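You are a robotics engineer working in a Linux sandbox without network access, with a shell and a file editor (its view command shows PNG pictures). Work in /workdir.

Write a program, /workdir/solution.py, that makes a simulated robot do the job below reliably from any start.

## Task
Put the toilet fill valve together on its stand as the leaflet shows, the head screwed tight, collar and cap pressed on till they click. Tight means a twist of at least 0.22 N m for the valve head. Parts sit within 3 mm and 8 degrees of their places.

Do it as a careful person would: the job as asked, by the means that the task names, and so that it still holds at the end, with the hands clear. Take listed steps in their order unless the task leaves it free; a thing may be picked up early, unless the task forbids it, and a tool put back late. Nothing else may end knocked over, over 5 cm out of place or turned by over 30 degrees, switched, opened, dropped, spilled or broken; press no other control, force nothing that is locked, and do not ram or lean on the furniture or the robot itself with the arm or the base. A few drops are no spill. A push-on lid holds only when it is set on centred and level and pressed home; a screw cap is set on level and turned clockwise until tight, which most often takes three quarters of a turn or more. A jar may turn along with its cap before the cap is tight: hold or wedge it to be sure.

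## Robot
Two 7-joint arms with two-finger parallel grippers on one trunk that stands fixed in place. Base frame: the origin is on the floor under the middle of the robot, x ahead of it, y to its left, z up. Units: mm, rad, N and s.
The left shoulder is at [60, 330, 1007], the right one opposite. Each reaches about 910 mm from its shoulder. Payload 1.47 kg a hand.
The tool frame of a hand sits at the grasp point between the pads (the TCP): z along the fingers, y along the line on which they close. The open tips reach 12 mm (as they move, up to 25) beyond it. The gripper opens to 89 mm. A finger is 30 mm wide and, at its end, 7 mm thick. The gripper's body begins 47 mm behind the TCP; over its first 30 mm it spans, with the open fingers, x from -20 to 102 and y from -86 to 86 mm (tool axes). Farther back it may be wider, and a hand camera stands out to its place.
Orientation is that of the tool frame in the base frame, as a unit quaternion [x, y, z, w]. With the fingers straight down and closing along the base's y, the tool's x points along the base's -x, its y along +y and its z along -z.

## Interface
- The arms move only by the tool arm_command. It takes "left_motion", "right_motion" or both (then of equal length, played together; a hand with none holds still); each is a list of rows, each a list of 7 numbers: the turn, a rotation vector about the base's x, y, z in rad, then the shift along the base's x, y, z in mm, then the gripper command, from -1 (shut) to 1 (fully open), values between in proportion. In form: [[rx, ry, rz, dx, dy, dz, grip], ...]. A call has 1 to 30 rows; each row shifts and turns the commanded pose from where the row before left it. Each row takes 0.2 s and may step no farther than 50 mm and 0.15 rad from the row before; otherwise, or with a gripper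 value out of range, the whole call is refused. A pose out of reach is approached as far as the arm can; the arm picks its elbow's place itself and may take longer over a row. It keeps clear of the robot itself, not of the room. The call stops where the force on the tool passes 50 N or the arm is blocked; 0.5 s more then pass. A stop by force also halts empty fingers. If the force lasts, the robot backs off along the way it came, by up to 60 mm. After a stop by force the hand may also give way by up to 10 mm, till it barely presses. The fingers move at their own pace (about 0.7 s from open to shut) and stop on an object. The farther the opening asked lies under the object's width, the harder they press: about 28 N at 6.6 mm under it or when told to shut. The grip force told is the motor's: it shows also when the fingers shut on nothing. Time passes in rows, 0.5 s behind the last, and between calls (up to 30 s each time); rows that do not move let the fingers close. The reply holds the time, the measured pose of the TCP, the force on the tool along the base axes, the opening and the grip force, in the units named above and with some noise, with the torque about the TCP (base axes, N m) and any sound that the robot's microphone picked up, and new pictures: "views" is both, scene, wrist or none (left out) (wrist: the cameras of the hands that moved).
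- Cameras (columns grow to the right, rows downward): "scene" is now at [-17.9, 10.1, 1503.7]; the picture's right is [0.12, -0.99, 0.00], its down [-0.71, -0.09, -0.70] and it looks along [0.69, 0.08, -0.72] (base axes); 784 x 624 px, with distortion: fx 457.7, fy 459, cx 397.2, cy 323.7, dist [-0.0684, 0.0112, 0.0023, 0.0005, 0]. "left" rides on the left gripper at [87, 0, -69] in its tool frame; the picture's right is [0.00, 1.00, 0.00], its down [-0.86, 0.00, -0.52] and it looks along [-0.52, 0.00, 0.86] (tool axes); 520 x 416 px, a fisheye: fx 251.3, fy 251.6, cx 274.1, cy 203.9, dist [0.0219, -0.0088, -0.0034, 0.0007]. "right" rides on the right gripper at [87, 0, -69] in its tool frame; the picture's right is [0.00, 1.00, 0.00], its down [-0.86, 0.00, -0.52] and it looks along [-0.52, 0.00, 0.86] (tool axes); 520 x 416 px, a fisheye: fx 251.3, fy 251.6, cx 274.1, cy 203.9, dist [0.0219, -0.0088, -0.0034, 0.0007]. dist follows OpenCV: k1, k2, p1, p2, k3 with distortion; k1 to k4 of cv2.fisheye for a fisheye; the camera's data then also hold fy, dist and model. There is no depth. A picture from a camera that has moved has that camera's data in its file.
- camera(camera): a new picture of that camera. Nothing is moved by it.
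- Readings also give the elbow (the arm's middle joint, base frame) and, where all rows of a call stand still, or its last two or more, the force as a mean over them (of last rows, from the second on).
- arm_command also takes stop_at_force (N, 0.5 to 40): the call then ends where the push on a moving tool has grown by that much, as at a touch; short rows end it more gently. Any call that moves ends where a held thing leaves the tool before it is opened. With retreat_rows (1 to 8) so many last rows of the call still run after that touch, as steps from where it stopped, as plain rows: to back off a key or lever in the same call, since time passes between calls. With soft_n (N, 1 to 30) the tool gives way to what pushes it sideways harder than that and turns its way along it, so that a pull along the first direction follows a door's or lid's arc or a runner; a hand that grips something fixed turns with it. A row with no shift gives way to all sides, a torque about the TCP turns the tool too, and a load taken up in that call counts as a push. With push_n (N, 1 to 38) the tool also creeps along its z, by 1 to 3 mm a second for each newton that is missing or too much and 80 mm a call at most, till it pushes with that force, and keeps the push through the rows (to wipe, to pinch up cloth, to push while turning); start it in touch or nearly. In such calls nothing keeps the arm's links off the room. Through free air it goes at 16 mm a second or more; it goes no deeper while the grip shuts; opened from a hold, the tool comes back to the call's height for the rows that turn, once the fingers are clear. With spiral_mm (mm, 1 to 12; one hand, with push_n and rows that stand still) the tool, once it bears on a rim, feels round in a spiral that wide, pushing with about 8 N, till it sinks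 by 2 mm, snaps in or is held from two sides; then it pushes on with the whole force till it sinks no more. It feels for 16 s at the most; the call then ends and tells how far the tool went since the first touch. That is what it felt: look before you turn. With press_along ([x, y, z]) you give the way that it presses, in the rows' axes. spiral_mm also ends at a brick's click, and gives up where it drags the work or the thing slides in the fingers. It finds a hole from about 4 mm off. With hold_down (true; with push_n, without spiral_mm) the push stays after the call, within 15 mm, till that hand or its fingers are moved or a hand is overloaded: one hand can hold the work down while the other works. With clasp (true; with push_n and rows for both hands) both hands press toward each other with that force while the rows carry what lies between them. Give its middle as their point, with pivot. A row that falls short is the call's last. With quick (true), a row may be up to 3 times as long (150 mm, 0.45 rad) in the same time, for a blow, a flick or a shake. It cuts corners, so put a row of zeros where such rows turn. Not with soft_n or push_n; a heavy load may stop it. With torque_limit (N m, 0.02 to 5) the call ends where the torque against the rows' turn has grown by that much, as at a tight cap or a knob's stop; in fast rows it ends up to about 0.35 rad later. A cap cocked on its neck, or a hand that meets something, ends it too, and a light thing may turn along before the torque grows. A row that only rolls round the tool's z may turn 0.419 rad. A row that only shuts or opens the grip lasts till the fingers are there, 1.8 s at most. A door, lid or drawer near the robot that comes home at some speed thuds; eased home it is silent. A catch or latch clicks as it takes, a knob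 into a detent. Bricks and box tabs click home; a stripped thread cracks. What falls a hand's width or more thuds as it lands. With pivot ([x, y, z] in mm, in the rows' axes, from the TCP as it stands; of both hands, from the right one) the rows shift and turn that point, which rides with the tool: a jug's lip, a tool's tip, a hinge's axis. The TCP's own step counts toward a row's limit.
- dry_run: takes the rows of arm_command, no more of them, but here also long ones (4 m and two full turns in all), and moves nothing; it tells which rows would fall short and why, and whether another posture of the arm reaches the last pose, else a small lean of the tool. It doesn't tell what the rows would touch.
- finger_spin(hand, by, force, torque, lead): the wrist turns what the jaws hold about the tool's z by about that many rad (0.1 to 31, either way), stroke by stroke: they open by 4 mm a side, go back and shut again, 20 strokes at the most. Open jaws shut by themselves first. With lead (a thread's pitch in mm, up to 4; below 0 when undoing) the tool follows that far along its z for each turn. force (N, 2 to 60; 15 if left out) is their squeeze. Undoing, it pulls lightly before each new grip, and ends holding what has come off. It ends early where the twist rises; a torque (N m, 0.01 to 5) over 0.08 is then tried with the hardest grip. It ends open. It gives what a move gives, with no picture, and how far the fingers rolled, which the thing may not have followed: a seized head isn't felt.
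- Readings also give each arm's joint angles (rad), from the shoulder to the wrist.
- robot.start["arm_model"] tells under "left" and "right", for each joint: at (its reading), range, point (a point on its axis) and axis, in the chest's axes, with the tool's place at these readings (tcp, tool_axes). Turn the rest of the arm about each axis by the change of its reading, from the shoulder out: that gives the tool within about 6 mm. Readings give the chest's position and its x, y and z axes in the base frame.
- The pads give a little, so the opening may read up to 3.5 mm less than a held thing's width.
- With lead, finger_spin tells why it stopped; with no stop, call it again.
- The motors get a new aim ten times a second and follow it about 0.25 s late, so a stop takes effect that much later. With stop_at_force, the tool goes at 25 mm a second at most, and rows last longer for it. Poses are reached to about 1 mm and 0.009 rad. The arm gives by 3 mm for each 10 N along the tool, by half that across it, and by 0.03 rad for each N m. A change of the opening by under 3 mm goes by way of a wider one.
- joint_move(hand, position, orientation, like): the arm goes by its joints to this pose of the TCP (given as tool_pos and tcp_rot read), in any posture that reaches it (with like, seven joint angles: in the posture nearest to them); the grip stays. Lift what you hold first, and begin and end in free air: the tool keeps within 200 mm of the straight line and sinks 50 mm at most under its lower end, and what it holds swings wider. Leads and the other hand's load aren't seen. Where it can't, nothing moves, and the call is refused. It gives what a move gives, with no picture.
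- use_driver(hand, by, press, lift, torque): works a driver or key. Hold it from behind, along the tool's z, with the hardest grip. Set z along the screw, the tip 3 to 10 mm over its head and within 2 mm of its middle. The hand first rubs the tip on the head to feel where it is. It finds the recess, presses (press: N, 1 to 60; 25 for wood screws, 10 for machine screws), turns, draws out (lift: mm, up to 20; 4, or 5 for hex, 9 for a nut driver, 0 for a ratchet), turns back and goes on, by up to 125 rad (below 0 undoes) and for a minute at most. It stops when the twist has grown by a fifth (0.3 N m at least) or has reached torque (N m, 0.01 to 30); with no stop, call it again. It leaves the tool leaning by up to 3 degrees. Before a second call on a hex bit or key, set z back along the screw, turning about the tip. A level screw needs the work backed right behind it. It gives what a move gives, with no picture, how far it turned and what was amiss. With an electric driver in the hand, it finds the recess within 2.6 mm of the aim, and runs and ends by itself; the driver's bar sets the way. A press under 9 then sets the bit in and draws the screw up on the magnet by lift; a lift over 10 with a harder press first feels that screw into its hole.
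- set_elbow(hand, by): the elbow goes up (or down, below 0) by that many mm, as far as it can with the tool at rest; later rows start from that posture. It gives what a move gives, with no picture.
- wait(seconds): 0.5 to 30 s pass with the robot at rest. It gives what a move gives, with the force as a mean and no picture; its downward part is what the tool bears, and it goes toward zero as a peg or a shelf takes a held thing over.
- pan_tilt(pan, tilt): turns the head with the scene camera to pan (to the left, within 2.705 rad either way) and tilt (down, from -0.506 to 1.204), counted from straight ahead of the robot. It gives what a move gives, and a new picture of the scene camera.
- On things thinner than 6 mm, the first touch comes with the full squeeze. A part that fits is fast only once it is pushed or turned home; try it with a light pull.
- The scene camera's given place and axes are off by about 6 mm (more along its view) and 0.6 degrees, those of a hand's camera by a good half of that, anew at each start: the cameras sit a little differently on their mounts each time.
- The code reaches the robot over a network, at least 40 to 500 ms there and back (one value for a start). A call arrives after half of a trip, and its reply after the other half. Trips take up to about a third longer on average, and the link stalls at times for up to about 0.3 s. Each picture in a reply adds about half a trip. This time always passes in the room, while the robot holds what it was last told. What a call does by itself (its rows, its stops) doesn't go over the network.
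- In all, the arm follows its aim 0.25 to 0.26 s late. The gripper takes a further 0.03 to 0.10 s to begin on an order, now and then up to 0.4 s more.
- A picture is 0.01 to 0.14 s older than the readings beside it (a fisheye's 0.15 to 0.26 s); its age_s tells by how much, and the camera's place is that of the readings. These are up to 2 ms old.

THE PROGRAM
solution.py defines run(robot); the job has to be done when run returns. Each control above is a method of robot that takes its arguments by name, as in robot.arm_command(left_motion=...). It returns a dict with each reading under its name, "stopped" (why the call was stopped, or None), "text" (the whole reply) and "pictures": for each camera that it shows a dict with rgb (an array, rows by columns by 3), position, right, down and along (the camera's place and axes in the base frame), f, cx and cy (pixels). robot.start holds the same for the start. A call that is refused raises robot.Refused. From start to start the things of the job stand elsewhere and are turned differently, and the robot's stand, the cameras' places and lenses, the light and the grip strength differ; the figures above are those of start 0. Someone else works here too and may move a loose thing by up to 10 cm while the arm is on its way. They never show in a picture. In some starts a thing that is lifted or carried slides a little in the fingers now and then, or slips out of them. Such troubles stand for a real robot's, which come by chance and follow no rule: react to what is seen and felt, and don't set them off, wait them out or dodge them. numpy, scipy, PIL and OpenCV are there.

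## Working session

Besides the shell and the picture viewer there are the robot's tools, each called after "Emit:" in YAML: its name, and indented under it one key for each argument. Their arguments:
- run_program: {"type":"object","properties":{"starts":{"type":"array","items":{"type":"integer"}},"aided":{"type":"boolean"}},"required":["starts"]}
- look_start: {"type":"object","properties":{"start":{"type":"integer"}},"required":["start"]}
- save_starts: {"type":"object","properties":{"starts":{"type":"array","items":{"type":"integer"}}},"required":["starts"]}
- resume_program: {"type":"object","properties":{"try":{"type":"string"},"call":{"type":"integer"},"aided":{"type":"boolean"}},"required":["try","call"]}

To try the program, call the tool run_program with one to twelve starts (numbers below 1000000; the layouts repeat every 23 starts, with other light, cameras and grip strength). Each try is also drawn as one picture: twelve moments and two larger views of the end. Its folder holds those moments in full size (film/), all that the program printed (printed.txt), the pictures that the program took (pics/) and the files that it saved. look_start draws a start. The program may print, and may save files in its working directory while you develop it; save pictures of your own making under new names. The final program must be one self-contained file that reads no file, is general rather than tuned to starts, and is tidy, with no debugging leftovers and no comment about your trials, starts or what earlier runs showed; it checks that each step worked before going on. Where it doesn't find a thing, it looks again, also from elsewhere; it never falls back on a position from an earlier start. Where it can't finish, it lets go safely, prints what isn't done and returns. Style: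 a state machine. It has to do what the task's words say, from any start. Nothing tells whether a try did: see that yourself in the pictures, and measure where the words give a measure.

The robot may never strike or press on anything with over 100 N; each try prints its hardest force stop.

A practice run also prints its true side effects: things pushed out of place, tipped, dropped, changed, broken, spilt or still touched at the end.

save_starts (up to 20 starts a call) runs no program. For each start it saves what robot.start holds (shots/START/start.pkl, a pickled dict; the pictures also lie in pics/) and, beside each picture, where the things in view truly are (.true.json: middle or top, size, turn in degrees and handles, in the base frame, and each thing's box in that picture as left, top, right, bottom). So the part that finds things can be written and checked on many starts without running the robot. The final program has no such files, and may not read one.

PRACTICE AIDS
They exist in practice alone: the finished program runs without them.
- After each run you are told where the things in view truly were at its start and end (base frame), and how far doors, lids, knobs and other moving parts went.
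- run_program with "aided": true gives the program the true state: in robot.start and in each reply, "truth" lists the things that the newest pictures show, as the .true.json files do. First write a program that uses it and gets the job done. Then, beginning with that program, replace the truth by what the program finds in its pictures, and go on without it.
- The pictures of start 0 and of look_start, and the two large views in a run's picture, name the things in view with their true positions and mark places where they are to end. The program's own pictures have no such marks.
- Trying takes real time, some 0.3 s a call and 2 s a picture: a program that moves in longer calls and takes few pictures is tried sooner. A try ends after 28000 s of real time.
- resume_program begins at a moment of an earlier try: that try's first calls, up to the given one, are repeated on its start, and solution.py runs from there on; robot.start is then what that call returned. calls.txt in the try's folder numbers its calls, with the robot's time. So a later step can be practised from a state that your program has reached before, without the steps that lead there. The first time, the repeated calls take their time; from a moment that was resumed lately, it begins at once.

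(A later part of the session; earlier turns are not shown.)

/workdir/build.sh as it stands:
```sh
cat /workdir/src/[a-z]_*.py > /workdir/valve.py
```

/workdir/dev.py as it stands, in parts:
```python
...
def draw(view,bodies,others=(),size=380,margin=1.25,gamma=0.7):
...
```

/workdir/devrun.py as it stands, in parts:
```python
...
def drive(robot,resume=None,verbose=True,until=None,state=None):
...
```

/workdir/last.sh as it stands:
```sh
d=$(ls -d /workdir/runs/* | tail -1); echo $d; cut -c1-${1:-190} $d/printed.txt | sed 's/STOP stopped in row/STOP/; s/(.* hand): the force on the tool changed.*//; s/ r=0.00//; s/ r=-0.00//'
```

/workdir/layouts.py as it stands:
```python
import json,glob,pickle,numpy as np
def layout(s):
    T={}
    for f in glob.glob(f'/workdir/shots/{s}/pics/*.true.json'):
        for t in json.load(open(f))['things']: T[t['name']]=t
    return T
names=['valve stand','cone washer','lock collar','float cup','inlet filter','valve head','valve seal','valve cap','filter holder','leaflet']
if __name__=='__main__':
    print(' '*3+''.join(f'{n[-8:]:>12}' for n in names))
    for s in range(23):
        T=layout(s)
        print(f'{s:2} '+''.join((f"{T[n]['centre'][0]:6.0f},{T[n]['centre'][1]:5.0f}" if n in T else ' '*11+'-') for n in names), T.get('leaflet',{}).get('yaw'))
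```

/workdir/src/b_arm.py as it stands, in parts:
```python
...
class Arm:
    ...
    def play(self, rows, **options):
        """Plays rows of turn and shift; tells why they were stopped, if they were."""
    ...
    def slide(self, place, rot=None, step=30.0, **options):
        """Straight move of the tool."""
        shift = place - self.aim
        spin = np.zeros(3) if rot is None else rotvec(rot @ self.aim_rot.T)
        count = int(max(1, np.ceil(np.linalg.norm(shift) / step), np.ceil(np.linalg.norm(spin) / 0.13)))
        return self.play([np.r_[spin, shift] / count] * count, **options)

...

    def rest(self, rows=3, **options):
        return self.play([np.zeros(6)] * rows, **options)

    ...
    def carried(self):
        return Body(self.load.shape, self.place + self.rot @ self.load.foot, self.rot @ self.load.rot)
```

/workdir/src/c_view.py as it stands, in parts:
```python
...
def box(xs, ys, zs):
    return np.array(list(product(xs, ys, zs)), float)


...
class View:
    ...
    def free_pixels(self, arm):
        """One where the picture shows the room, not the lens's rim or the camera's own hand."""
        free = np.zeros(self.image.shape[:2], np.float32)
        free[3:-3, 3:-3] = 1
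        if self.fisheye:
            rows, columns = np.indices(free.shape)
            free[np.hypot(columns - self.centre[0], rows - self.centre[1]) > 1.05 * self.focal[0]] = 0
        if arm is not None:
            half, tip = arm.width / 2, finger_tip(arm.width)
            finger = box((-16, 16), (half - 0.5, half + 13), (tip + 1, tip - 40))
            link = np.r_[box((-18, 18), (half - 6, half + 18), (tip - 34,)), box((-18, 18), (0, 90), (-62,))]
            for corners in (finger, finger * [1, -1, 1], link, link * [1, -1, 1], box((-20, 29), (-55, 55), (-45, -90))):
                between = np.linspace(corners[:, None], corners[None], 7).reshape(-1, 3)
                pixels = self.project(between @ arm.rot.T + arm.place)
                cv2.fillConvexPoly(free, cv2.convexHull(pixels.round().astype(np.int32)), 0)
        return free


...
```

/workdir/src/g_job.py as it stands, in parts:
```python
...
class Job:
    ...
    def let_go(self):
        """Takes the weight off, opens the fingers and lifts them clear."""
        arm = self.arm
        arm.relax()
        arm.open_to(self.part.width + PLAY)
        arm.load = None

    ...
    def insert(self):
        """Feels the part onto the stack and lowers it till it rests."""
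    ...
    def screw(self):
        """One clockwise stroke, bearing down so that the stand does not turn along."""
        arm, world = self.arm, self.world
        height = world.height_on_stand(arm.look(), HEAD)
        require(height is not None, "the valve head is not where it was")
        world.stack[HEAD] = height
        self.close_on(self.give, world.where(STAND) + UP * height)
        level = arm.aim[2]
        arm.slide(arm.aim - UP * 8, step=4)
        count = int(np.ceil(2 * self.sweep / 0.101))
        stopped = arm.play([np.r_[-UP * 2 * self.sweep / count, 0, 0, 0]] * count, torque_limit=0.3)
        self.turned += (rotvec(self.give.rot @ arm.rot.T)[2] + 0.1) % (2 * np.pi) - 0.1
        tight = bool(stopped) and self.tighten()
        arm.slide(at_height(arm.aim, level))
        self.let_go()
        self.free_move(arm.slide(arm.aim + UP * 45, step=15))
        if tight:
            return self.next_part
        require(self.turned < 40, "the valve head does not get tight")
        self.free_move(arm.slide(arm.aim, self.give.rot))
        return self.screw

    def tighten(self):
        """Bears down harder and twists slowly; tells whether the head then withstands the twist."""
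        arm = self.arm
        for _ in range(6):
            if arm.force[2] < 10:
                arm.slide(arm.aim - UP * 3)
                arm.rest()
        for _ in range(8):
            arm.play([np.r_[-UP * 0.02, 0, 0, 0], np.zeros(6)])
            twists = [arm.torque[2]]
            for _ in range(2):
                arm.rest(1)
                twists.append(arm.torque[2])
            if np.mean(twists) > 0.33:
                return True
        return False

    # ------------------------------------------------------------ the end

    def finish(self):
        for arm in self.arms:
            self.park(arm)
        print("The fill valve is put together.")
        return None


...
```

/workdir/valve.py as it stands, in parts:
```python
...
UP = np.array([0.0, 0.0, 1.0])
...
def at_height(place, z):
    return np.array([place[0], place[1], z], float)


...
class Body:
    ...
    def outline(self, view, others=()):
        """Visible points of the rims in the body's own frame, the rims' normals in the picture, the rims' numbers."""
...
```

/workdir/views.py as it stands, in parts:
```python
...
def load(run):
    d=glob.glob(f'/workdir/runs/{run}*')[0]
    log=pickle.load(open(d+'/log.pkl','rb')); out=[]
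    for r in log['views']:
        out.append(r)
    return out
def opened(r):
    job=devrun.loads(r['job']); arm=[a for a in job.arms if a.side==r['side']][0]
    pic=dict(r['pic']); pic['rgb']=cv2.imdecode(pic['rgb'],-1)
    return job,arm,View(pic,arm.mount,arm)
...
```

View /workdir/start0/pics/000_scene.png

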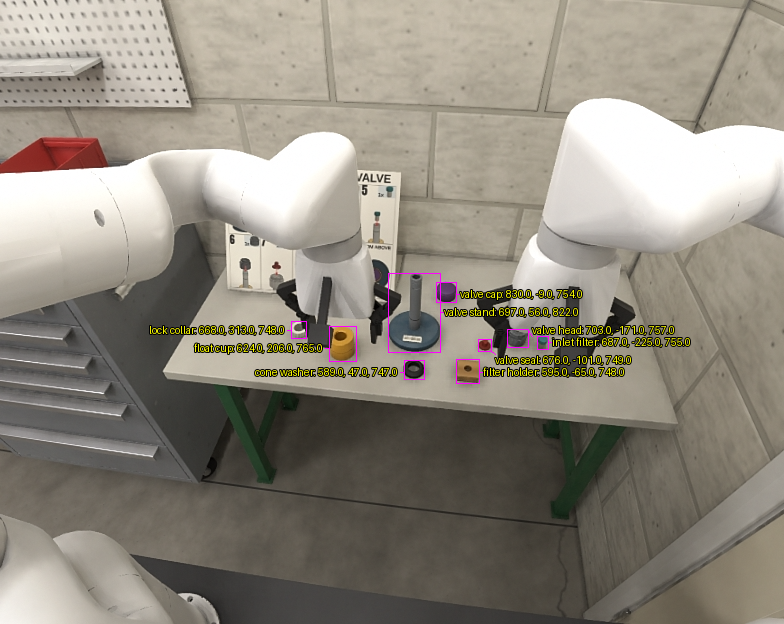

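```bash
cd /workdir; sh last.sh 170 | tail -150; cat views.py; ls runs/024_start0
```

```text
    #259 508 l a d=[ 0.  0. -3.] p=[699.5, 57.0, 923.0] F=[-1.2, 1.1, 3.2] Tz=-0.04 w=46.4  
    #260 510 l a d=[0. 0. 0.] p=[699.4, 57.0, 923.0] F=[-1.81, 0.99, 3.79] Tz=-0.02 w=46.4  
    #261 510 l a d=[ 0.  0. -3.] p=[699.5, 57.0, 923.0] F=[-3.8, 1.3, 6.9] Tz=-0.02 w=46.4  
    #262 512 l a d=[0. 0. 0.] p=[699.5, 57.0, 923.0] F=[-3.62, 1.71, 7.35] Tz=-0.03 w=46.4  
    #263 512 l a d=[ 0.  0. -3.] p=[699.5, 57.0, 923.0] F=[-5.5, 2.2, 10.5] Tz=-0.02 w=46.4  
    #264 514 l a d=[0. 0. 0.] p=[699.5, 57.0, 923.0] F=[-5.14, 2.38, 10.65] Tz=-0.03 w=46.4  
    #265 515 l a d=[0. 0. 0.] r=-0.02 p=[699.8, 57.1, 923.0] F=[-4.1, 1.7, 10.3] Tz=0.17 w=46.4  
    #266 516 l a d=[0. 0. 0.] p=[699.8, 57.1, 922.9] F=[-4.36, 2.35, 10.42] Tz=0.21 w=46.4  
    #267 516 l a d=[0. 0. 0.] p=[699.9, 57.1, 922.9] F=[-4.18, 2.09, 10.65] Tz=0.11 w=46.4  
    #268 517 l a d=[0. 0. 0.] r=-0.02 p=[700.5, 57.5, 922.8] F=[-2.7, 2.2, 9.4] Tz=0.24 w=46.4  
    #269 518 l a d=[0. 0. 0.] p=[700.5, 57.5, 922.8] F=[-3.6, 2.62, 10.36] Tz=0.15 w=46.4  
    #270 519 l a d=[0. 0. 0.] p=[700.5, 57.5, 922.8] F=[-3.09, 1.89, 10.65] Tz=0.13 w=46.4  
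    #271 520 l a d=[0. 0. 0.] r=-0.02 p=[700.8, 57.6, 922.8] F=[-2.1, 2.3, 10.1] Tz=0.38 w=46.4  
    #272 521 l a d=[0. 0. 0.] p=[700.8, 57.6, 922.8] F=[-1.75, 1.46, 10.38] Tz=0.22 w=46.4  
    #273 522 l a d=[0. 0. 0.] p=[700.8, 57.6, 922.8] F=[-1.79, 1.78, 9.88] Tz=0.2 w=46.4  
    #274 522 l a d=[0. 0. 0.] r=-0.02 p=[701.3, 57.4, 923.1] F=[-0.9, 1.9, 10.0] Tz=0.18 w=46.4  
    #275 523 l a d=[0. 0. 0.] p=[701.3, 57.4, 923.1] F=[-1.45, 1.68, 9.78] Tz=0.2 w=46.4  
    #276 524 l a d=[0. 0. 0.] p=[701.3, 57.4, 923.1] F=[-0.88, 1.66, 9.85] Tz=0.17 w=46.4  
    #277 525 l a d=[0. 0. 0.] r=-0.02 p=[701.5, 57.3, 923.1] F=[1.5, -0.2, 9.9] Tz=0.29 w=46.4  
    #278 526 l a d=[0. 0. 0.] p=[701.5, 57.3, 923.1] F=[0.57, 0.64, 9.42] Tz=0.25 w=46.4  
    #279 527 l a d=[0. 0. 0.] p=[701.5, 57.3, 923.1] F=[0.51, 0.57, 9.48] Tz=0.18 w=46.4  
    #280 528 l a d=[0. 0. 0.] r=-0.02 p=[701.6, 57.2, 923.1] F=[-0.2, 0.2, 9.8] Tz=0.31 w=46.4  
    #281 529 l a d=[0. 0. 0.] p=[701.6, 57.2, 923.1] F=[-0.21, 0.58, 9.48] Tz=0.28 w=46.4  
    #282 529 l a d=[0. 0. 0.] p=[701.6, 57.2, 923.1] F=[-0.05, 0.71, 9.44] Tz=0.27 w=46.4  
    #283 530 l a d=[0. 0. 0.] r=-0.02 p=[701.7, 57.1, 923.1] F=[-0.5, 0.8, 9.9] Tz=0.39 w=46.4  
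    #284 531 l a d=[0. 0. 0.] p=[701.7, 57.1, 923.1] F=[-0.02, 0.73, 9.48] Tz=0.24 w=46.4  
    #285 532 l a d=[0. 0. 0.] p=[701.7, 57.1, 923.1] F=[0.1, 0.87, 9.49] Tz=0.19 w=46.4  
    #286 533 l a d=[0. 0. 0.] r=-0.02 p=[702.2, 56.7, 922.8] F=[-0.6, 1.1, 10.8] Tz=0.34 w=46.4  
    #287 534 l a d=[0. 0. 0.] p=[702.2, 56.7, 922.8] F=[-0.01, 1.09, 10.18] Tz=0.22 w=46.4  
    #288 535 l a d=[0. 0. 0.] p=[702.2, 56.7, 922.8] F=[-0.08, 1.02, 10.7] Tz=0.24 w=46.4  
    #289 535 l a d=[ 0.   0.  13.6] p=[699.9, 57.3, 923.0] F=[3.9, -1.2, -5.5] Tz=-0.03 w=46.4  
    #290 536 l a d=[ 0.4  0.3 -4.6] p=[699.6, 57.4, 922.9] F=[-3.5, 1.2, -0.5] Tz=0.06 w=46.4  
    #291 537 l a d=[0. 0. 0.] p=[700.4, 57.7, 924.1] F=[-0.86, 0.3, -0.26] Tz=-0.02 w=59.8  
    #292 539 l a d=[ 0.  0. 45.] p=[700.1, 57.8, 967.6] F=[-0.1, 0.0, -0.2] Tz=0.01 w=59.8  
    #293 542 l a d=[0. 0. 0.] r=1.42 p=[698.3, 58.6, 967.4] F=[0.3, -0.6, 0.0] Tz=-0.05 w=59.8  
== screw [valve head] call 293 t=542 real=166 cpu=2
    #294 543 l a d=[0. 0. 0.] p=[698.3, 58.6, 967.6] F=[-0.08, 0.08, 0.31] Tz=-0.02 w=59.8 wrist  
   height_on_stand valve head 152.1128972310845 stand err=[-0.3 -0.1 -0.7] tilt=0 true={'name': 'valve head', 'centre': [700.0, 57.0, 909.0], 'size': [47.0, 47.0, 34.0], 
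    #295 544 l a d=[-0.2 -0.4  0. ] p=[698.4, 58.6, 967.6] F=[0.8, 0.0, -0.8] Tz=-0.02 w=59.8  
    #296 547 l a d=[  0.   0. -43.] p=[699.5, 57.0, 925.2] F=[-0.1, -0.1, -0.5] Tz=0.01 w=59.8 4  
    #297 548 l a d=[ 0.2 -0.  -0.8] p=[699.8, 57.0, 923.8] F=[-0.2, -0.2, 1.1] Tz=0.04 w=59.8  
    #298 549 l a d=[0. 0. 0.] p=[700.1, 56.5, 923.5] F=[0.42, -0.19, 0.05] Tz=-0.01 w=46.3  
    #299 550 l a d=[ 0.  0. -8.] p=[700.1, 56.6, 923.5] F=[-2.0, 0.0, 8.6] Tz=-0.01 w=46.3  
    #300 552 l a d=[0. 0. 0.] r=-3.00 p=[700.8, 56.5, 923.5] F=[-0.9, 1.4, 1.0] Tz=-0.2 w=45.8 0.3 STOP 3 (left hand): the torque grew by the amount asked;
    #301 552 l a d=[ 0.  0. -3.] p=[700.8, 56.5, 923.5] F=[-1.4, 1.4, 5.9] Tz=-0.12 w=45.8  
    #302 554 l a d=[0. 0. 0.] p=[700.8, 56.5, 923.5] F=[-0.64, 0.31, 5.04] Tz=-0.05 w=45.8  
    #303 554 l a d=[ 0.  0. -3.] p=[700.9, 56.5, 923.5] F=[-4.2, 1.2, 6.6] Tz=-0.11 w=45.8  
    #304 556 l a d=[0. 0. 0.] p=[700.9, 56.4, 923.5] F=[-4.5, 1.11, 7.5] Tz=-0.07 w=45.8  
    #305 556 l a d=[ 0.  0. -3.] p=[700.9, 56.4, 923.4] F=[-5.8, 1.9, 11.7] Tz=-0.04 w=45.8  
    #306 558 l a d=[0. 0. 0.] p=[700.9, 56.4, 923.4] F=[-5.52, 1.72, 11.17] Tz=-0.07 w=45.8  
    #307 559 l a d=[0. 0. 0.] r=-0.02 p=[701.2, 56.5, 923.4] F=[-0.8, -0.1, 11.3] Tz=0.36 w=45.8  
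    #308 560 l a d=[0. 0. 0.] p=[701.2, 56.6, 923.4] F=[-1.38, 0.28, 10.59] Tz=0.23 w=45.8  
    #309 560 l a d=[0. 0. 0.] p=[701.2, 56.5, 923.4] F=[-1.17, 0.4, 10.15] Tz=0.23 w=45.8  
    #310 561 l a d=[0. 0. 0.] r=-0.02 p=[701.7, 56.5, 923.1] F=[-1.6, 1.0, 10.5] Tz=0.31 w=45.8  
    #311 562 l a d=[0. 0. 0.] p=[701.7, 56.5, 923.1] F=[-2.66, 0.84, 10.31] Tz=0.28 w=45.8  
    #312 563 l a d=[0. 0. 0.] p=[701.7, 56.5, 923.1] F=[-2.67, 0.67, 10.48] Tz=0.2 w=45.8  
    #313 564 l a d=[0. 0. 0.] r=-0.02 p=[702.2, 56.7, 923.0] F=[-1.7, 0.2, 8.7] Tz=0.27 w=45.8  
    #314 565 l a d=[0. 0. 0.] p=[702.2, 56.7, 923.0] F=[-1.44, 0.95, 10.07] Tz=0.2 w=45.8  
    #315 566 l a d=[0. 0. 0.] p=[702.2, 56.7, 923.0] F=[-2.1, 1.05, 10.07] Tz=0.19 w=45.8  
    #316 567 l a d=[0. 0. 0.] r=-0.02 p=[702.5, 57.0, 923.1] F=[-1.2, 0.9, 9.7] Tz=0.37 w=45.8  
    #317 567 l a d=[0. 0. 0.] p=[702.5, 57.0, 923.1] F=[-1.14, 0.4, 9.52] Tz=0.3 w=45.8  
    #318 568 l a d=[0. 0. 0.] p=[702.5, 57.0, 923.1] F=[-1.23, 0.94, 9.37] Tz=0.24 w=45.8  
    #319 569 l a d=[0. 0. 0.] r=-0.02 p=[702.8, 57.1, 923.1] F=[-1.2, 1.7, 8.6] Tz=0.32 w=45.8  
    #320 570 l a d=[0. 0. 0.] p=[702.8, 57.1, 923.1] F=[-2.42, 1.26, 9.37] Tz=0.24 w=45.8  
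    #321 571 l a d=[0. 0. 0.] p=[702.8, 57.1, 923.0] F=[-2.44, 0.86, 9.48] Tz=0.23 w=45.8  
    #322 572 l a d=[0. 0. 0.] r=-0.02 p=[702.9, 57.2, 923.0] F=[-1.5, 0.0, 9.8] Tz=0.38 w=45.8  
    #323 573 l a d=[0. 0. 0.] p=[702.9, 57.2, 923.0] F=[-1.39, 0.41, 10.08] Tz=0.3 w=45.8  
    #324 573 l a d=[0. 0. 0.] p=[702.9, 57.2, 923.0] F=[-1.91, 0.64, 10.2] Tz=0.25 w=45.8  
    #325 574 l a d=[0. 0. 0.] r=-0.02 p=[703.3, 57.2, 922.9] F=[-2.5, 1.3, 8.7] Tz=0.33 w=45.8  
    #326 575 l a d=[0. 0. 0.] p=[703.3, 57.2, 922.9] F=[-3.07, 1.12, 10.08] Tz=0.29 w=45.8  
    #327 576 l a d=[0. 0. 0.] p=[703.3, 57.2, 922.9] F=[-2.62, 0.91, 9.65] Tz=0.21 w=45.8  
    #328 577 l a d=[0. 0. 0.] r=-0.02 p=[703.1, 57.2, 922.8] F=[0.0, -0.7, 9.0] Tz=0.29 w=45.8  
    #329 578 l a d=[0. 0. 0.] p=[703.1, 57.2, 922.8] F=[0.6, -0.24, 9.35] Tz=0.23 w=45.8  
    #330 579 l a d=[0. 0. 0.] p=[703.1, 57.2, 922.8] F=[0.3, -0.71, 9.29] Tz=0.22 w=45.8  
    #331 580 l a d=[0.  0.  9.7] p=[702.8, 57.2, 922.8] F=[1.7, -0.5, -0.6] Tz=0.24 w=45.8  
    #332 580 l a d=[ 2.   0.7 -1.4] p=[703.0, 57.2, 922.9] F=[-3.8, 2.3, 0.8] Tz=0.05 w=45.8  
    #333 582 l a d=[0. 0. 0.] p=[703.0, 57.6, 922.2] F=[-0.29, 0.4, 0.27] Tz=-0.03 w=59.3  
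    #334 583 l a d=[ 0.  0. 45.] p=[703.6, 57.8, 965.0] F=[0.1, -0.9, 0.0] Tz=-0.01 w=59.3  
    #335 584 l a d=[0. 0. 0.] r=0.34 p=[702.0, 58.3, 965.8] F=[0.8, 0.0, 0.4] Tz=-0.05 w=59.3  
== screw [valve head] call 335 t=584 real=208 cpu=3
    #336 585 l a d=[0. 0. 0.] p=[701.8, 58.3, 965.6] F=[-0.19, -0.02, -0.41] Tz=-0.02 w=59.3 wrist  
   height_on_stand valve head 151.75550393223597 stand err=[-0.6 -0.8 -0.7] tilt=0 true={'name': 'valve head', 'centre': [703.0, 58.0, 909.0], 'size': [47.0, 47.0, 34.0],
    #337 586 l a d=[-0.4 -0.   0. ] p=[701.7, 58.3, 967.0] F=[1.0, -0.1, -0.6] Tz=-0.01 w=59.3  
    #338 589 l a d=[  0.    0.  -43.1] p=[702.0, 58.7, 922.9] F=[-0.6, 0.3, -0.3] Tz=0.01 w=59.3 4  
    #339 590 l a d=[ 0.3 -1.1  0.5] p=[702.0, 57.2, 922.2] F=[-0.2, 0.3, -0.3] Tz=-0.03 w=59.3  
    #340 590 l a d=[ 0.3 -0.   1. ] p=[702.0, 56.3, 924.1] F=[-0.4, 0.8, 1.0] Tz=0.01 w=59.3  
    #341 592 l a d=[0. 0. 0.] p=[702.0, 56.2, 924.0] F=[-0.01, 0.09, 0.31] Tz=0.05 w=46.2  
    #342 593 l a d=[ 0.  0. -8.] p=[702.0, 56.2, 924.0] F=[3.3, -2.6, 7.8] Tz=0.15 w=46.2  
    #343 595 l a d=[0. 0. 0.] r=-3.00 p=[703.0, 57.0, 923.7] F=[-0.9, 0.2, 1.9] Tz=-0.2 w=46.0 0.3 STOP 4 (left hand): the torque grew by the amount asked;
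    #344 596 l a d=[ 0.  0. -3.] p=[703.0, 57.0, 923.7] F=[-0.1, 0.5, 3.8] Tz=-0.15 w=46.6  
    #345 597 l a d=[0. 0. 0.] p=[702.9, 57.0, 923.7] F=[-1.36, 0.32, 4.22] Tz=-0.08 w=46.6  
    #346 598 l a d=[ 0.  0. -3.] p=[702.9, 57.0, 923.7] F=[-0.9, 0.5, 6.9] Tz=-0.03 w=46.6  
    #347 599 l a d=[0. 0. 0.] p=[702.9, 57.0, 923.7] F=[-2.43, 0.89, 7.79] Tz=0.0 w=46.6  
    #348 600 l a d=[ 0.  0. -3.] p=[703.0, 57.0, 923.7] F=[-7.0, 2.7, 10.9] Tz=-0.04 w=46.6  
    #349 601 l a d=[0. 0. 0.] p=[703.0, 56.9, 923.7] F=[-6.74, 2.1, 11.44] Tz=0.01 w=46.6  
    #350 602 l a d=[0. 0. 0.] r=-0.02 p=[703.0, 57.0, 923.7] F=[-3.5, 0.5, 11.7] Tz=0.41 w=46.6  
    #351 602 l a d=[0. 0. 0.] p=[703.0, 57.0, 923.7] F=[-3.52, 0.88, 11.23] Tz=0.3 w=46.6  
    #352 603 l a d=[0. 0. 0.] p=[703.0, 57.0, 923.7] F=[-3.82, 1.02, 11.25] Tz=0.27 w=46.6  
    #353 604 l a d=[0. 0. 0.] r=-0.02 p=[703.7, 57.1, 923.6] F=[-3.4, 2.2, 11.4] Tz=0.24 w=46.6  
    #354 605 l a d=[0. 0. 0.] p=[703.7, 57.1, 923.6] F=[-2.96, 1.07, 11.13] Tz=0.24 w=46.6  
    #355 606 l a d=[0. 0. 0.] p=[703.7, 57.1, 923.6] F=[-2.93, 1.13, 11.38] Tz=0.26 w=46.6  
    #356 607 l a d=[0. 0. 0.] r=-0.02 p=[704.6, 57.4, 923.7] F=[-2.7, 2.2, 10.9] Tz=0.33 w=46.6  
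    #357 608 l a d=[0. 0. 0.] p=[704.6, 57.4, 923.7] F=[-2.6, 2.27, 11.25] Tz=0.33 w=46.6  
    #358 609 l a d=[0. 0. 0.] p=[704.6, 57.4, 923.6] F=[-2.62, 2.21, 11.03] Tz=0.26 w=46.6  
    #359 610 l a d=[0. 0. 0.] r=-0.02 p=[704.9, 57.3, 923.6] F=[-1.3, 2.2, 10.5] Tz=0.37 w=46.6  
    #360 610 l a d=[0. 0. 0.] p=[704.9, 57.3, 923.6] F=[-1.69, 1.74, 10.8] Tz=0.27 w=46.6  
    #361 611 l a d=[0. 0. 0.] p=[704.9, 57.3, 923.6] F=[-1.94, 1.91, 10.92] Tz=0.29 w=46.6  
    #362 612 l a d=[0. 0. 0.] r=-0.02 p=[705.1, 57.3, 923.5] F=[1.1, 1.5, 10.4] Tz=0.38 w=46.6  
    #363 613 l a d=[0. 0. 0.] p=[705.1, 57.3, 923.5] F=[0.9, 1.09, 10.84] Tz=0.34 w=46.6  
    #364 614 l a d=[0. 0. 0.] p=[705.0, 57.3, 923.5] F=[0.86, 0.91, 10.68] Tz=0.3 w=46.6  
    #365 615 l a d=[ 0.   0.  11.5] p=[704.4, 57.1, 923.7] F=[1.1, 0.0, -1.6] Tz=0.11 w=46.6  
    #366 616 l a d=[ 1.4  0.1 -2.5] p=[704.9, 56.9, 923.9] F=[-4.4, 2.8, 1.5] Tz=-0.05 w=46.6  
    #367 617 l a d=[0. 0. 0.] p=[704.6, 57.1, 923.9] F=[-0.25, 0.0, -0.38] Tz=0.02 w=60.0  
    #368 619 l a d=[ 0.  0. 45.] p=[704.2, 56.8, 968.5] F=[1.0, 1.0, 0.0] Tz=0.01 w=60.0  
== next_part [valve head] call 368 t=619 real=243 cpu=3
== choose [valve seal] call 368 t=619 real=243 cpu=3
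   plan valve seal left tilt=0.85 az=-0.61->-0.40 cost=0.1+0.1 spot=None
== approach [valve seal] call 368 t=619 real=243 cpu=3
    #369 620 l a d=[ 0.   0.  40.1] p=[703.9, 57.0, 1005.1] F=[-0.2, 0.4, -0.2] Tz=0.02 w=60.0  
    #370 623 l j d=[0 0 0] p=[670.9, -98.0, 1008.5] F=[-0.2, -0.4, -0.8] Tz=-0.04 w=60.0  [0.613, 0.485, -0.003, 1.677, -0.023, 0.129, 0.019]
    #371 626 l a d=[  0.   0. -70.] p=[671.4, -98.6, 938.3] F=[0.3, -0.1, 0.2] Tz=-0.03 w=60.0 6  
    #372 627 l a d=[0. 0. 0.] p=[671.3, -98.5, 938.2] F=[-0.02, 0.15, -0.17] Tz=0.03 w=88.7  
    #373 628 l a d=[0. 0. 0.] p=[671.3, -98.5, 938.3] F=[0.44, 0.06, 0.14] Tz=-0.03 w=88.7 wrist  
   observe stand:1.5/4 holder:2.0/1 seal*:2.0/1 cap*:2.0/1
   plan valve seal left tilt=0.85 az=-0.61->-0.40 cost=0.1+0.1 spot=None
== grasp [valve seal] call 373 t=628 real=249 cpu=4
    #374 630 l a d=[-0.2  0.8  0. ] p=[671.1, -97.7, 938.5] F=[-0.1, -0.4, 0.5] Tz=-0.01 w=88.7  
    #375 631 l a d=[0. 0. 0.] p=[671.1, -97.7, 938.5] F=[-0.1, 0.26, -0.05] Tz=-0.01 w=26.6  
    #376 637 l a d=[   0.     0.  -126.8] p=[670.3, -96.7, 811.3] F=[-1.0, 1.0, 0.3] Tz=0.0 w=26.6 5  
    #377 638 l a d=[0. 0. 0.] p=[670.3, -96.7, 811.5] F=[-0.29, -0.27, -0.16] Tz=0.0 w=26.6 wrist  
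   observe seal*:2.0/1
    #378 639 l a d=[-0.1 -0.1  0. ] p=[670.3, -96.6, 811.5] F=[0.0, -0.7, -0.5] Tz=-0.01 w=26.6  
    #379 641 l a d=[  0.   0. -37.] p=[670.5, -97.6, 774.3] F=[-0.2, -0.5, 0.8] Tz=-0.01 w=26.6 4  
    #380 642 l a d=[0. 0. 0.] p=[670.7, -97.7, 774.3] F=[-0.04, 0.19, 0.09] Tz=0.02 w=12.6  
    #381 644 l a d=[ 0.  0. 50.] p=[670.5, -96.2, 824.2] F=[0.3, -0.5, -0.8] Tz=0.01 w=12.6  
== offer [valve seal] call 381 t=644 real=257 cpu=4
    #382 647 l a d=[  0.    0.  153.8] p=[671.8, -96.4, 980.1] F=[0.0, -0.2, 0.2] Tz=-0.01 w=12.6  
    #383 648 l j d=[0 0 0] p=[605.1, 98.4, 979.5] F=[0.1, -0.3, -0.2] Tz=0.02 w=12.6  [0.41, 0.077, -0.005, 2.354, 0.012, -0.138, -0.01]
    #384 649 l a d=[0. 0. 0.] p=[605.0, 98.6, 979.5] F=[-0.04, -0.19, -0.44] Tz=0.01 w=12.6 wrist  
   fit_held shift=[0. 0. 0.] lean=0.3 support=0.00 err=[-0.8  0.4 -1.5] tilt=0
Traceback (most recent call last):
  File "/workdir/devrun.py", line 96, in drive
    st=job.step(st) if hasattr(job,'step') else st()
                                                ~~^^
  File "/workdir/valve.py", line 1091, in offer
    require(support > 0.4, f"the {self.part.name} has moved in the fingers")
    ~~~~~~~^^^^^^^^^^^^^^^^^^^^^^^^^^^^^^^^^^^^^^^^^^^^^^^^^^^^^^^^^^^^^^^^^
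  File "/workdir/valve.py", line 905, in require
    raise Trouble(trouble)
valve.Trouble: the valve seal has moved in the fingers
from dev import *
import devrun,glob
def load(run):
    d=glob.glob(f'/workdir/runs/{run}*')[0]
    log=pickle.load(open(d+'/log.pkl','rb')); out=[]
    for r in log['views']:
        out.append(r)
    return out
def opened(r):
    job=devrun.loads(r['job']); arm=[a for a in job.arms if a.side==r['side']][0]
    pic=dict(r['pic']); pic['rgb']=cv2.imdecode(pic['rgb'],-1)
    return job,arm,View(pic,arm.mount,arm)
def true_foot(r,kind,table=740):
    t=r['truth'].get('valve stand' if kind is STAND else kind.name)
    return None if t is None else np.array([*t['centre'][:2],t['foot_top_z'][0]-740+table])
if __name__=='__main__':
    ims=[]
    for r in load(sys.argv[1]):
        if r['state'] not in sys.argv[2].split(','): continue
        job,arm,view=opened(r); W=job.world
        f=true_foot(r,STAND,W.table)
        bodies=W.stack_bodies(f if f is not None else W.where(STAND))+([arm.carried()] if arm.load else [])
        if r['state'] in('grasp','approach'): bodies=[Body(job.part.shape,W.where(job.part))]
        im=draw(view,bodies,size=420); cv2.putText(im,f"{r['n']} {r['state']}",(5,20),0,0.6,(255,255,0),2); ims.append(im)
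    sheet(ims,cols=min(len(ims),int(sys.argv[3]) if len(sys.argv)>3 else 3))
calls.txt
film
film.png
log.pkl
pics
printed.txt
solution.py
```

```bash
cd /workdir; cat dev.py; python views.py 024 offer,grasp 2
```

```text
import sys,pickle,json; sys.path.insert(0,'/workdir')
from valve import *
import layouts
np.set_printoptions(precision=2,suppress=True,linewidth=200)
class FakeArm:
    """tool pose from a hand camera's given place"""
    def __init__(s,pic,width=88.6):
        A=np.array([pic['right'],pic['down'],pic['along']])
        T=np.array([[0,1,0],[-0.8554,0,-0.5179],[-0.5179,0,0.8554]])
        s.rot=A.T@T; s.place=np.array(pic['position'])-s.rot@[87,0,-69]; s.width=width
def draw(view,bodies,others=(),size=380,margin=1.25,gamma=0.7):
    P=[]
    for b in bodies:
        pts,n,k=b.outline(view,[o for o in (*bodies,*others) if o is not b]); P.append(view.project(b.world(pts)))
    P=np.concatenate(P)
    if not len(P): P=view.project(bodies[0].foot[None])
    c=(P.min(0)+P.max(0))/2; r=max(np.ptp(P,axis=0).max()/2*margin,20); s=size/2/r
    M=np.array([[s,0,size/2-s*c[0]],[0,s,size/2-s*c[1]]])
    im=view.image.copy(); im[...,2]+=(1-view.free)*25
    im=cv2.warpAffine(im,M,(size,size),flags=cv2.INTER_CUBIC)
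    im=np.clip((np.clip(im,0,255)/255.)**gamma*255,0,255).astype(np.uint8)
    for p in P@M[:,:2].T+M[:,2]: cv2.circle(im,(int(p[0]*8),int(p[1]*8)),8,(0,255,0),-1,cv2.LINE_AA,3)
    return im
def sheet(ims,out='m.png',cols=5):
    ims=list(ims)+[ims[0]*0]*(-len(ims)%cols)
    cv2.imwrite(out,np.vstack([np.hstack(ims[i:i+cols]) for i in range(0,len(ims),cols)])[:,:,::-1])
```

View /workdir/m.png

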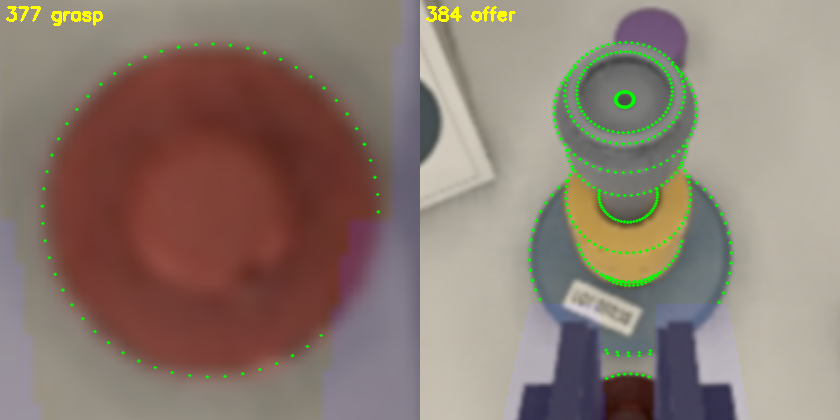

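```bash
cd /workdir; cat > t.py <<'E'
from views import *
r=[r for r in load('024') if r['state']=='offer'][0]
job,arm,view=opened(r)
b=arm.carried()
print(b.outline(view)[2])
im=draw(view,[b],size=600,margin=4)
im2=cv2.resize(np.clip(view.image,0,255).astype(np.uint8),(750,600))
cv2.imwrite('m.png',np.hstack([im,im2])[:,:,::-1])
E
python t.py
```

```text
[0 0 0 0 0 0 0 0]
```

View /workdir/m.png

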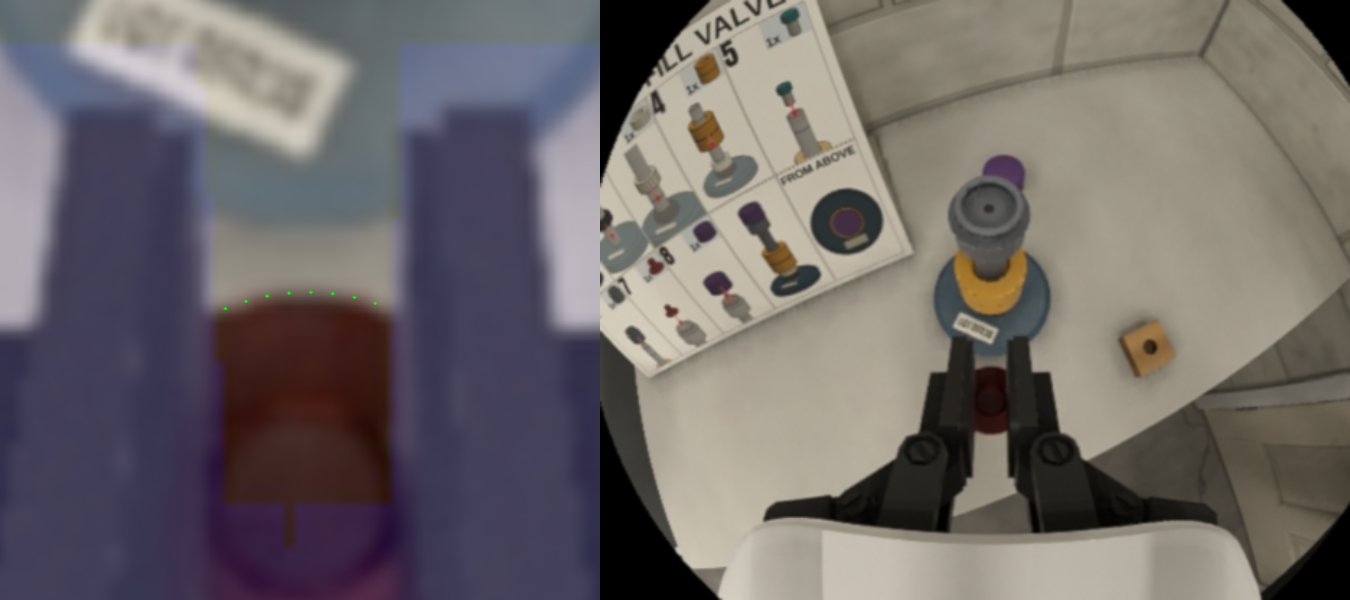

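```bash
cd /workdir; python - <<'E'
import re
p='src/c_view.py'; s=open(p).read()
s=s.replace("link = np.r_[box((-18, 18), (half - 6, half + 18), (tip - 34,)), box((-18, 18), (0, 90), (-62,))]",
"link = np.r_[box((-18, 18), (max(half - 6, 6), half + 18), (tip - 34,)), box((-18, 18), (8, 90), (-62,))]")
open(p,'w').write(s)
p='src/g_job.py'; s=open(p).read()
a=s.index("    def tighten(self):"); b=s.index("    # ------------------------------------------------------------ the end")
s=s[:a]+'''    def tighten(self):
        """Bears down harder and twists slowly; tells whether the head then withstands the twist."""
        arm = self.arm
        arm.bear_down(16)
        return bool(arm.play([np.r_[-UP * 0.008, 0, 0, 0]] * 25, torque_limit=0.36)) or arm.torque[2] > 0.33

'''+s[b:]
s=s.replace("        arm.slide(at_height(arm.aim, level))\n        self.let_go()","        arm.bear_down(0)\n        self.let_go()").replace("        level = arm.aim[2]\n","")
open(p,'w').write(s)
p='src/b_arm.py'; s=open(p).read()
s=s.replace('''    def rest(self''','''    def bear_down(self, force):
        """Small moves until the tool pushes down with a force, and with none to the side."""
        for _ in range(6):
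            self.rest()
            excess = self.force - UP * force
            if np.linalg.norm(excess) < 2:
                return
            self.slide(self.aim + np.clip(excess * [0.5, 0.5, 0.8], -7, 7))

    def rest(self''')
open(p,'w').write(s)
E
sh build.sh; python t.py; cat > solution.py <<'E'
import sys; sys.path.insert(0,'/workdir')
import devrun
def run(robot): devrun.drive(robot,resume=('024_start0',251))
E
grep -n "call 251" runs/024_start0/printed.txt
```

```text
[0 0 0 0 0 0 0 0 0 0 0 0 0 0 0 0]
85:== screw [valve head] call 251 t=496 real=124 cpu=2
```

Emit:
resume_program:
  try: "024_start0"
  call: 251
  aided: true

```text
start 0: the program ran to its end; ended at 647 s after 93 calls; force stops 0; side effects: none; picture: runs/025_start0/film.png
truly, at the start (base frame, mm): valve stand middle [697.0, 56.0, 822.0], turned -92.0 degrees; cone washer middle [589.0, 47.0, 747.0], turned -15.0 degrees; float cup middle [624.0, 206.0, 765.0], turned -72.0 degrees; inlet filter middle [687.0, -225.0, 755.0], turned 175.0 degrees; valve seal middle [676.0, -101.0, 749.0], turned -119.0 degrees; lock collar middle [668.0, 313.0, 748.0], turned -157.0 degrees; valve head middle [703.0, -171.0, 757.0], turned -6.0 degrees; valve cap middle [830.0, -9.0, 754.0], turned 2.0 degrees; filter holder middle [595.0, -65.0, 748.0], turned -90.0 degrees
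truly, at the end (base frame, mm): valve stand middle [701.0, 56.0, 822.0], turned -97.0 degrees; cone washer middle [700.0, 57.0, 767.0], turned -24.0 degrees; float cup middle [700.0, 56.0, 816.0], turned -88.0 degrees; valve seal middle [700.0, 57.0, 928.0], turned -107.0 degrees; lock collar middle [701.0, 56.0, 783.0], turned 176.0 degrees; valve head middle [701.0, 56.0, 909.0], turned -11.0 degrees; valve cap middle [701.0, 56.0, 930.0], turned 12.0 degrees
 
    #330 622 r j d=[0 0 0] r=0.00 p=[610.4, 3.4, 1008.2] F=[-0.4, -0.4, 0.0] Tz=0.0 w=47.6  [0.536, 0.173, 0.01, 2.131, 0.005, -0.009, -0.003]
    #331 624 r a d=[  0.    0.  -29.6] r=0.00 p=[609.9, 3.5, 979.6] F=[0.3, 0.2, -0.4] Tz=-0.01 w=47.6 6  
    #332 625 r a d=[0. 0. 0.] r=0.00 p=[610.0, 3.5, 979.7] F=[0.24, -0.2, -0.1] Tz=0.02 w=47.6 wrist  
   fit_held shift=[ 0.19 -0.62  0.12] lean=0.2 support=1.00 err=[ 0.1 -0.7 -1.2] tilt=0
   locate shift=[ 0.29 -1.11  0.  ] support=0.78 err=[-0.9 -0.5 -0.7] tilt=0
== insert [valve cap] call 332 t=625 real=180 cpu=5
    #333 628 r a d=[85.4 51.1  0. ] r=0.00 p=[696.2, 53.8, 980.4] F=[0.3, 0.5, 0.3] Tz=-0.01 w=47.6  
    #334 629 r a d=[ -0.2  -0.  -17.2] r=0.00 p=[695.4, 53.8, 962.9] F=[-0.8, -0.1, 0.2] Tz=0.01 w=47.6 5  
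    #335 631 r a d=[ 0.  0. -9.] r=0.00 p=[695.5, 53.5, 953.0] F=[0.3, 0.5, -0.5] Tz=-0.03 w=47.6 4  
    #336 633 r a d=[ 0.   0.  -9.3] r=0.00 p=[695.9, 53.9, 951.1] F=[-0.2, 0.6, -0.2] Tz=0.01 w=47.6 4 STOP stopped in row 7 (right hand): the force on the tool changed by as muc 
== press [valve cap] call 336 t=633 real=195 cpu=5
    #337 635 r a d=[  0.   0. -10.] r=0.00 p=[696.0, 53.9, 950.6] F=[-0.8, -1.3, 9.0] Tz=0.01 w=47.6 10  
    #338 638 r a d=[  0.   0. -20.] r=0.00 p=[696.2, 53.8, 949.1] F=[-9.9, -5.9, 26.0] Tz=-0.09 w=47.6 20 heard: snap  
== release [valve cap] call 338 t=638 real=208 cpu=5
    #339 639 r a d=[ 0.3 -0.1 28. ] r=0.00 p=[696.2, 53.8, 949.2] F=[5.3, 2.6, -0.3] Tz=-0.04 w=47.6  
    #340 640 r a d=[0. 0. 0.] r=0.00 p=[696.1, 53.9, 948.9] F=[0.46, 0.29, 0.13] Tz=-0.02 w=61.1  
    #341 642 r a d=[ 0.   0.  40.1] r=0.00 p=[696.5, 53.3, 988.5] F=[0.1, -0.1, 0.1] Tz=0.0 w=61.1  
    #342 644 r a d=[-85.4 -52.2 -10. ] r=0.00 p=[609.4, 2.3, 979.5] F=[0.0, 0.7, 0.1] Tz=-0.02 w=61.1  
== inspect [valve cap] call 342 t=644 real=215 cpu=5
    #343 644 r a d=[0. 0. 0.] r=0.00 p=[609.9, 2.1, 979.6] F=[-0.24, 0.0, -0.14] Tz=-0.02 w=61.1 wrist  
   height_on_stand valve cap 177.45615845907707 stand err=[-0.8 -0.3 -0.7] tilt=0 true={'name': 'valve cap', 'centre': [701.0, 56.0, 930.0], 'size': [48.0, 48.0, 28.0], 'yaw': 12.0, 'tilt': 0, 'foot_top_z': [916.0, 944.0]}
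== next_part [valve cap] call 343 t=644 real=217 cpu=5
== choose [] call 343 t=644 real=217 cpu=5
== finish [] call 343 t=644 real=217 cpu=5
    #344 647 r j d=[0 0 0] r=0.00 p=[473.7, -261.5, 1148.3] F=[0.6, 0.0, -1.0] Tz=0.04 w=61.1  [0.166, -0.164, -0.003, 1.696, 0.003, 1.609, 0.0]
The fill valve is put together.
```

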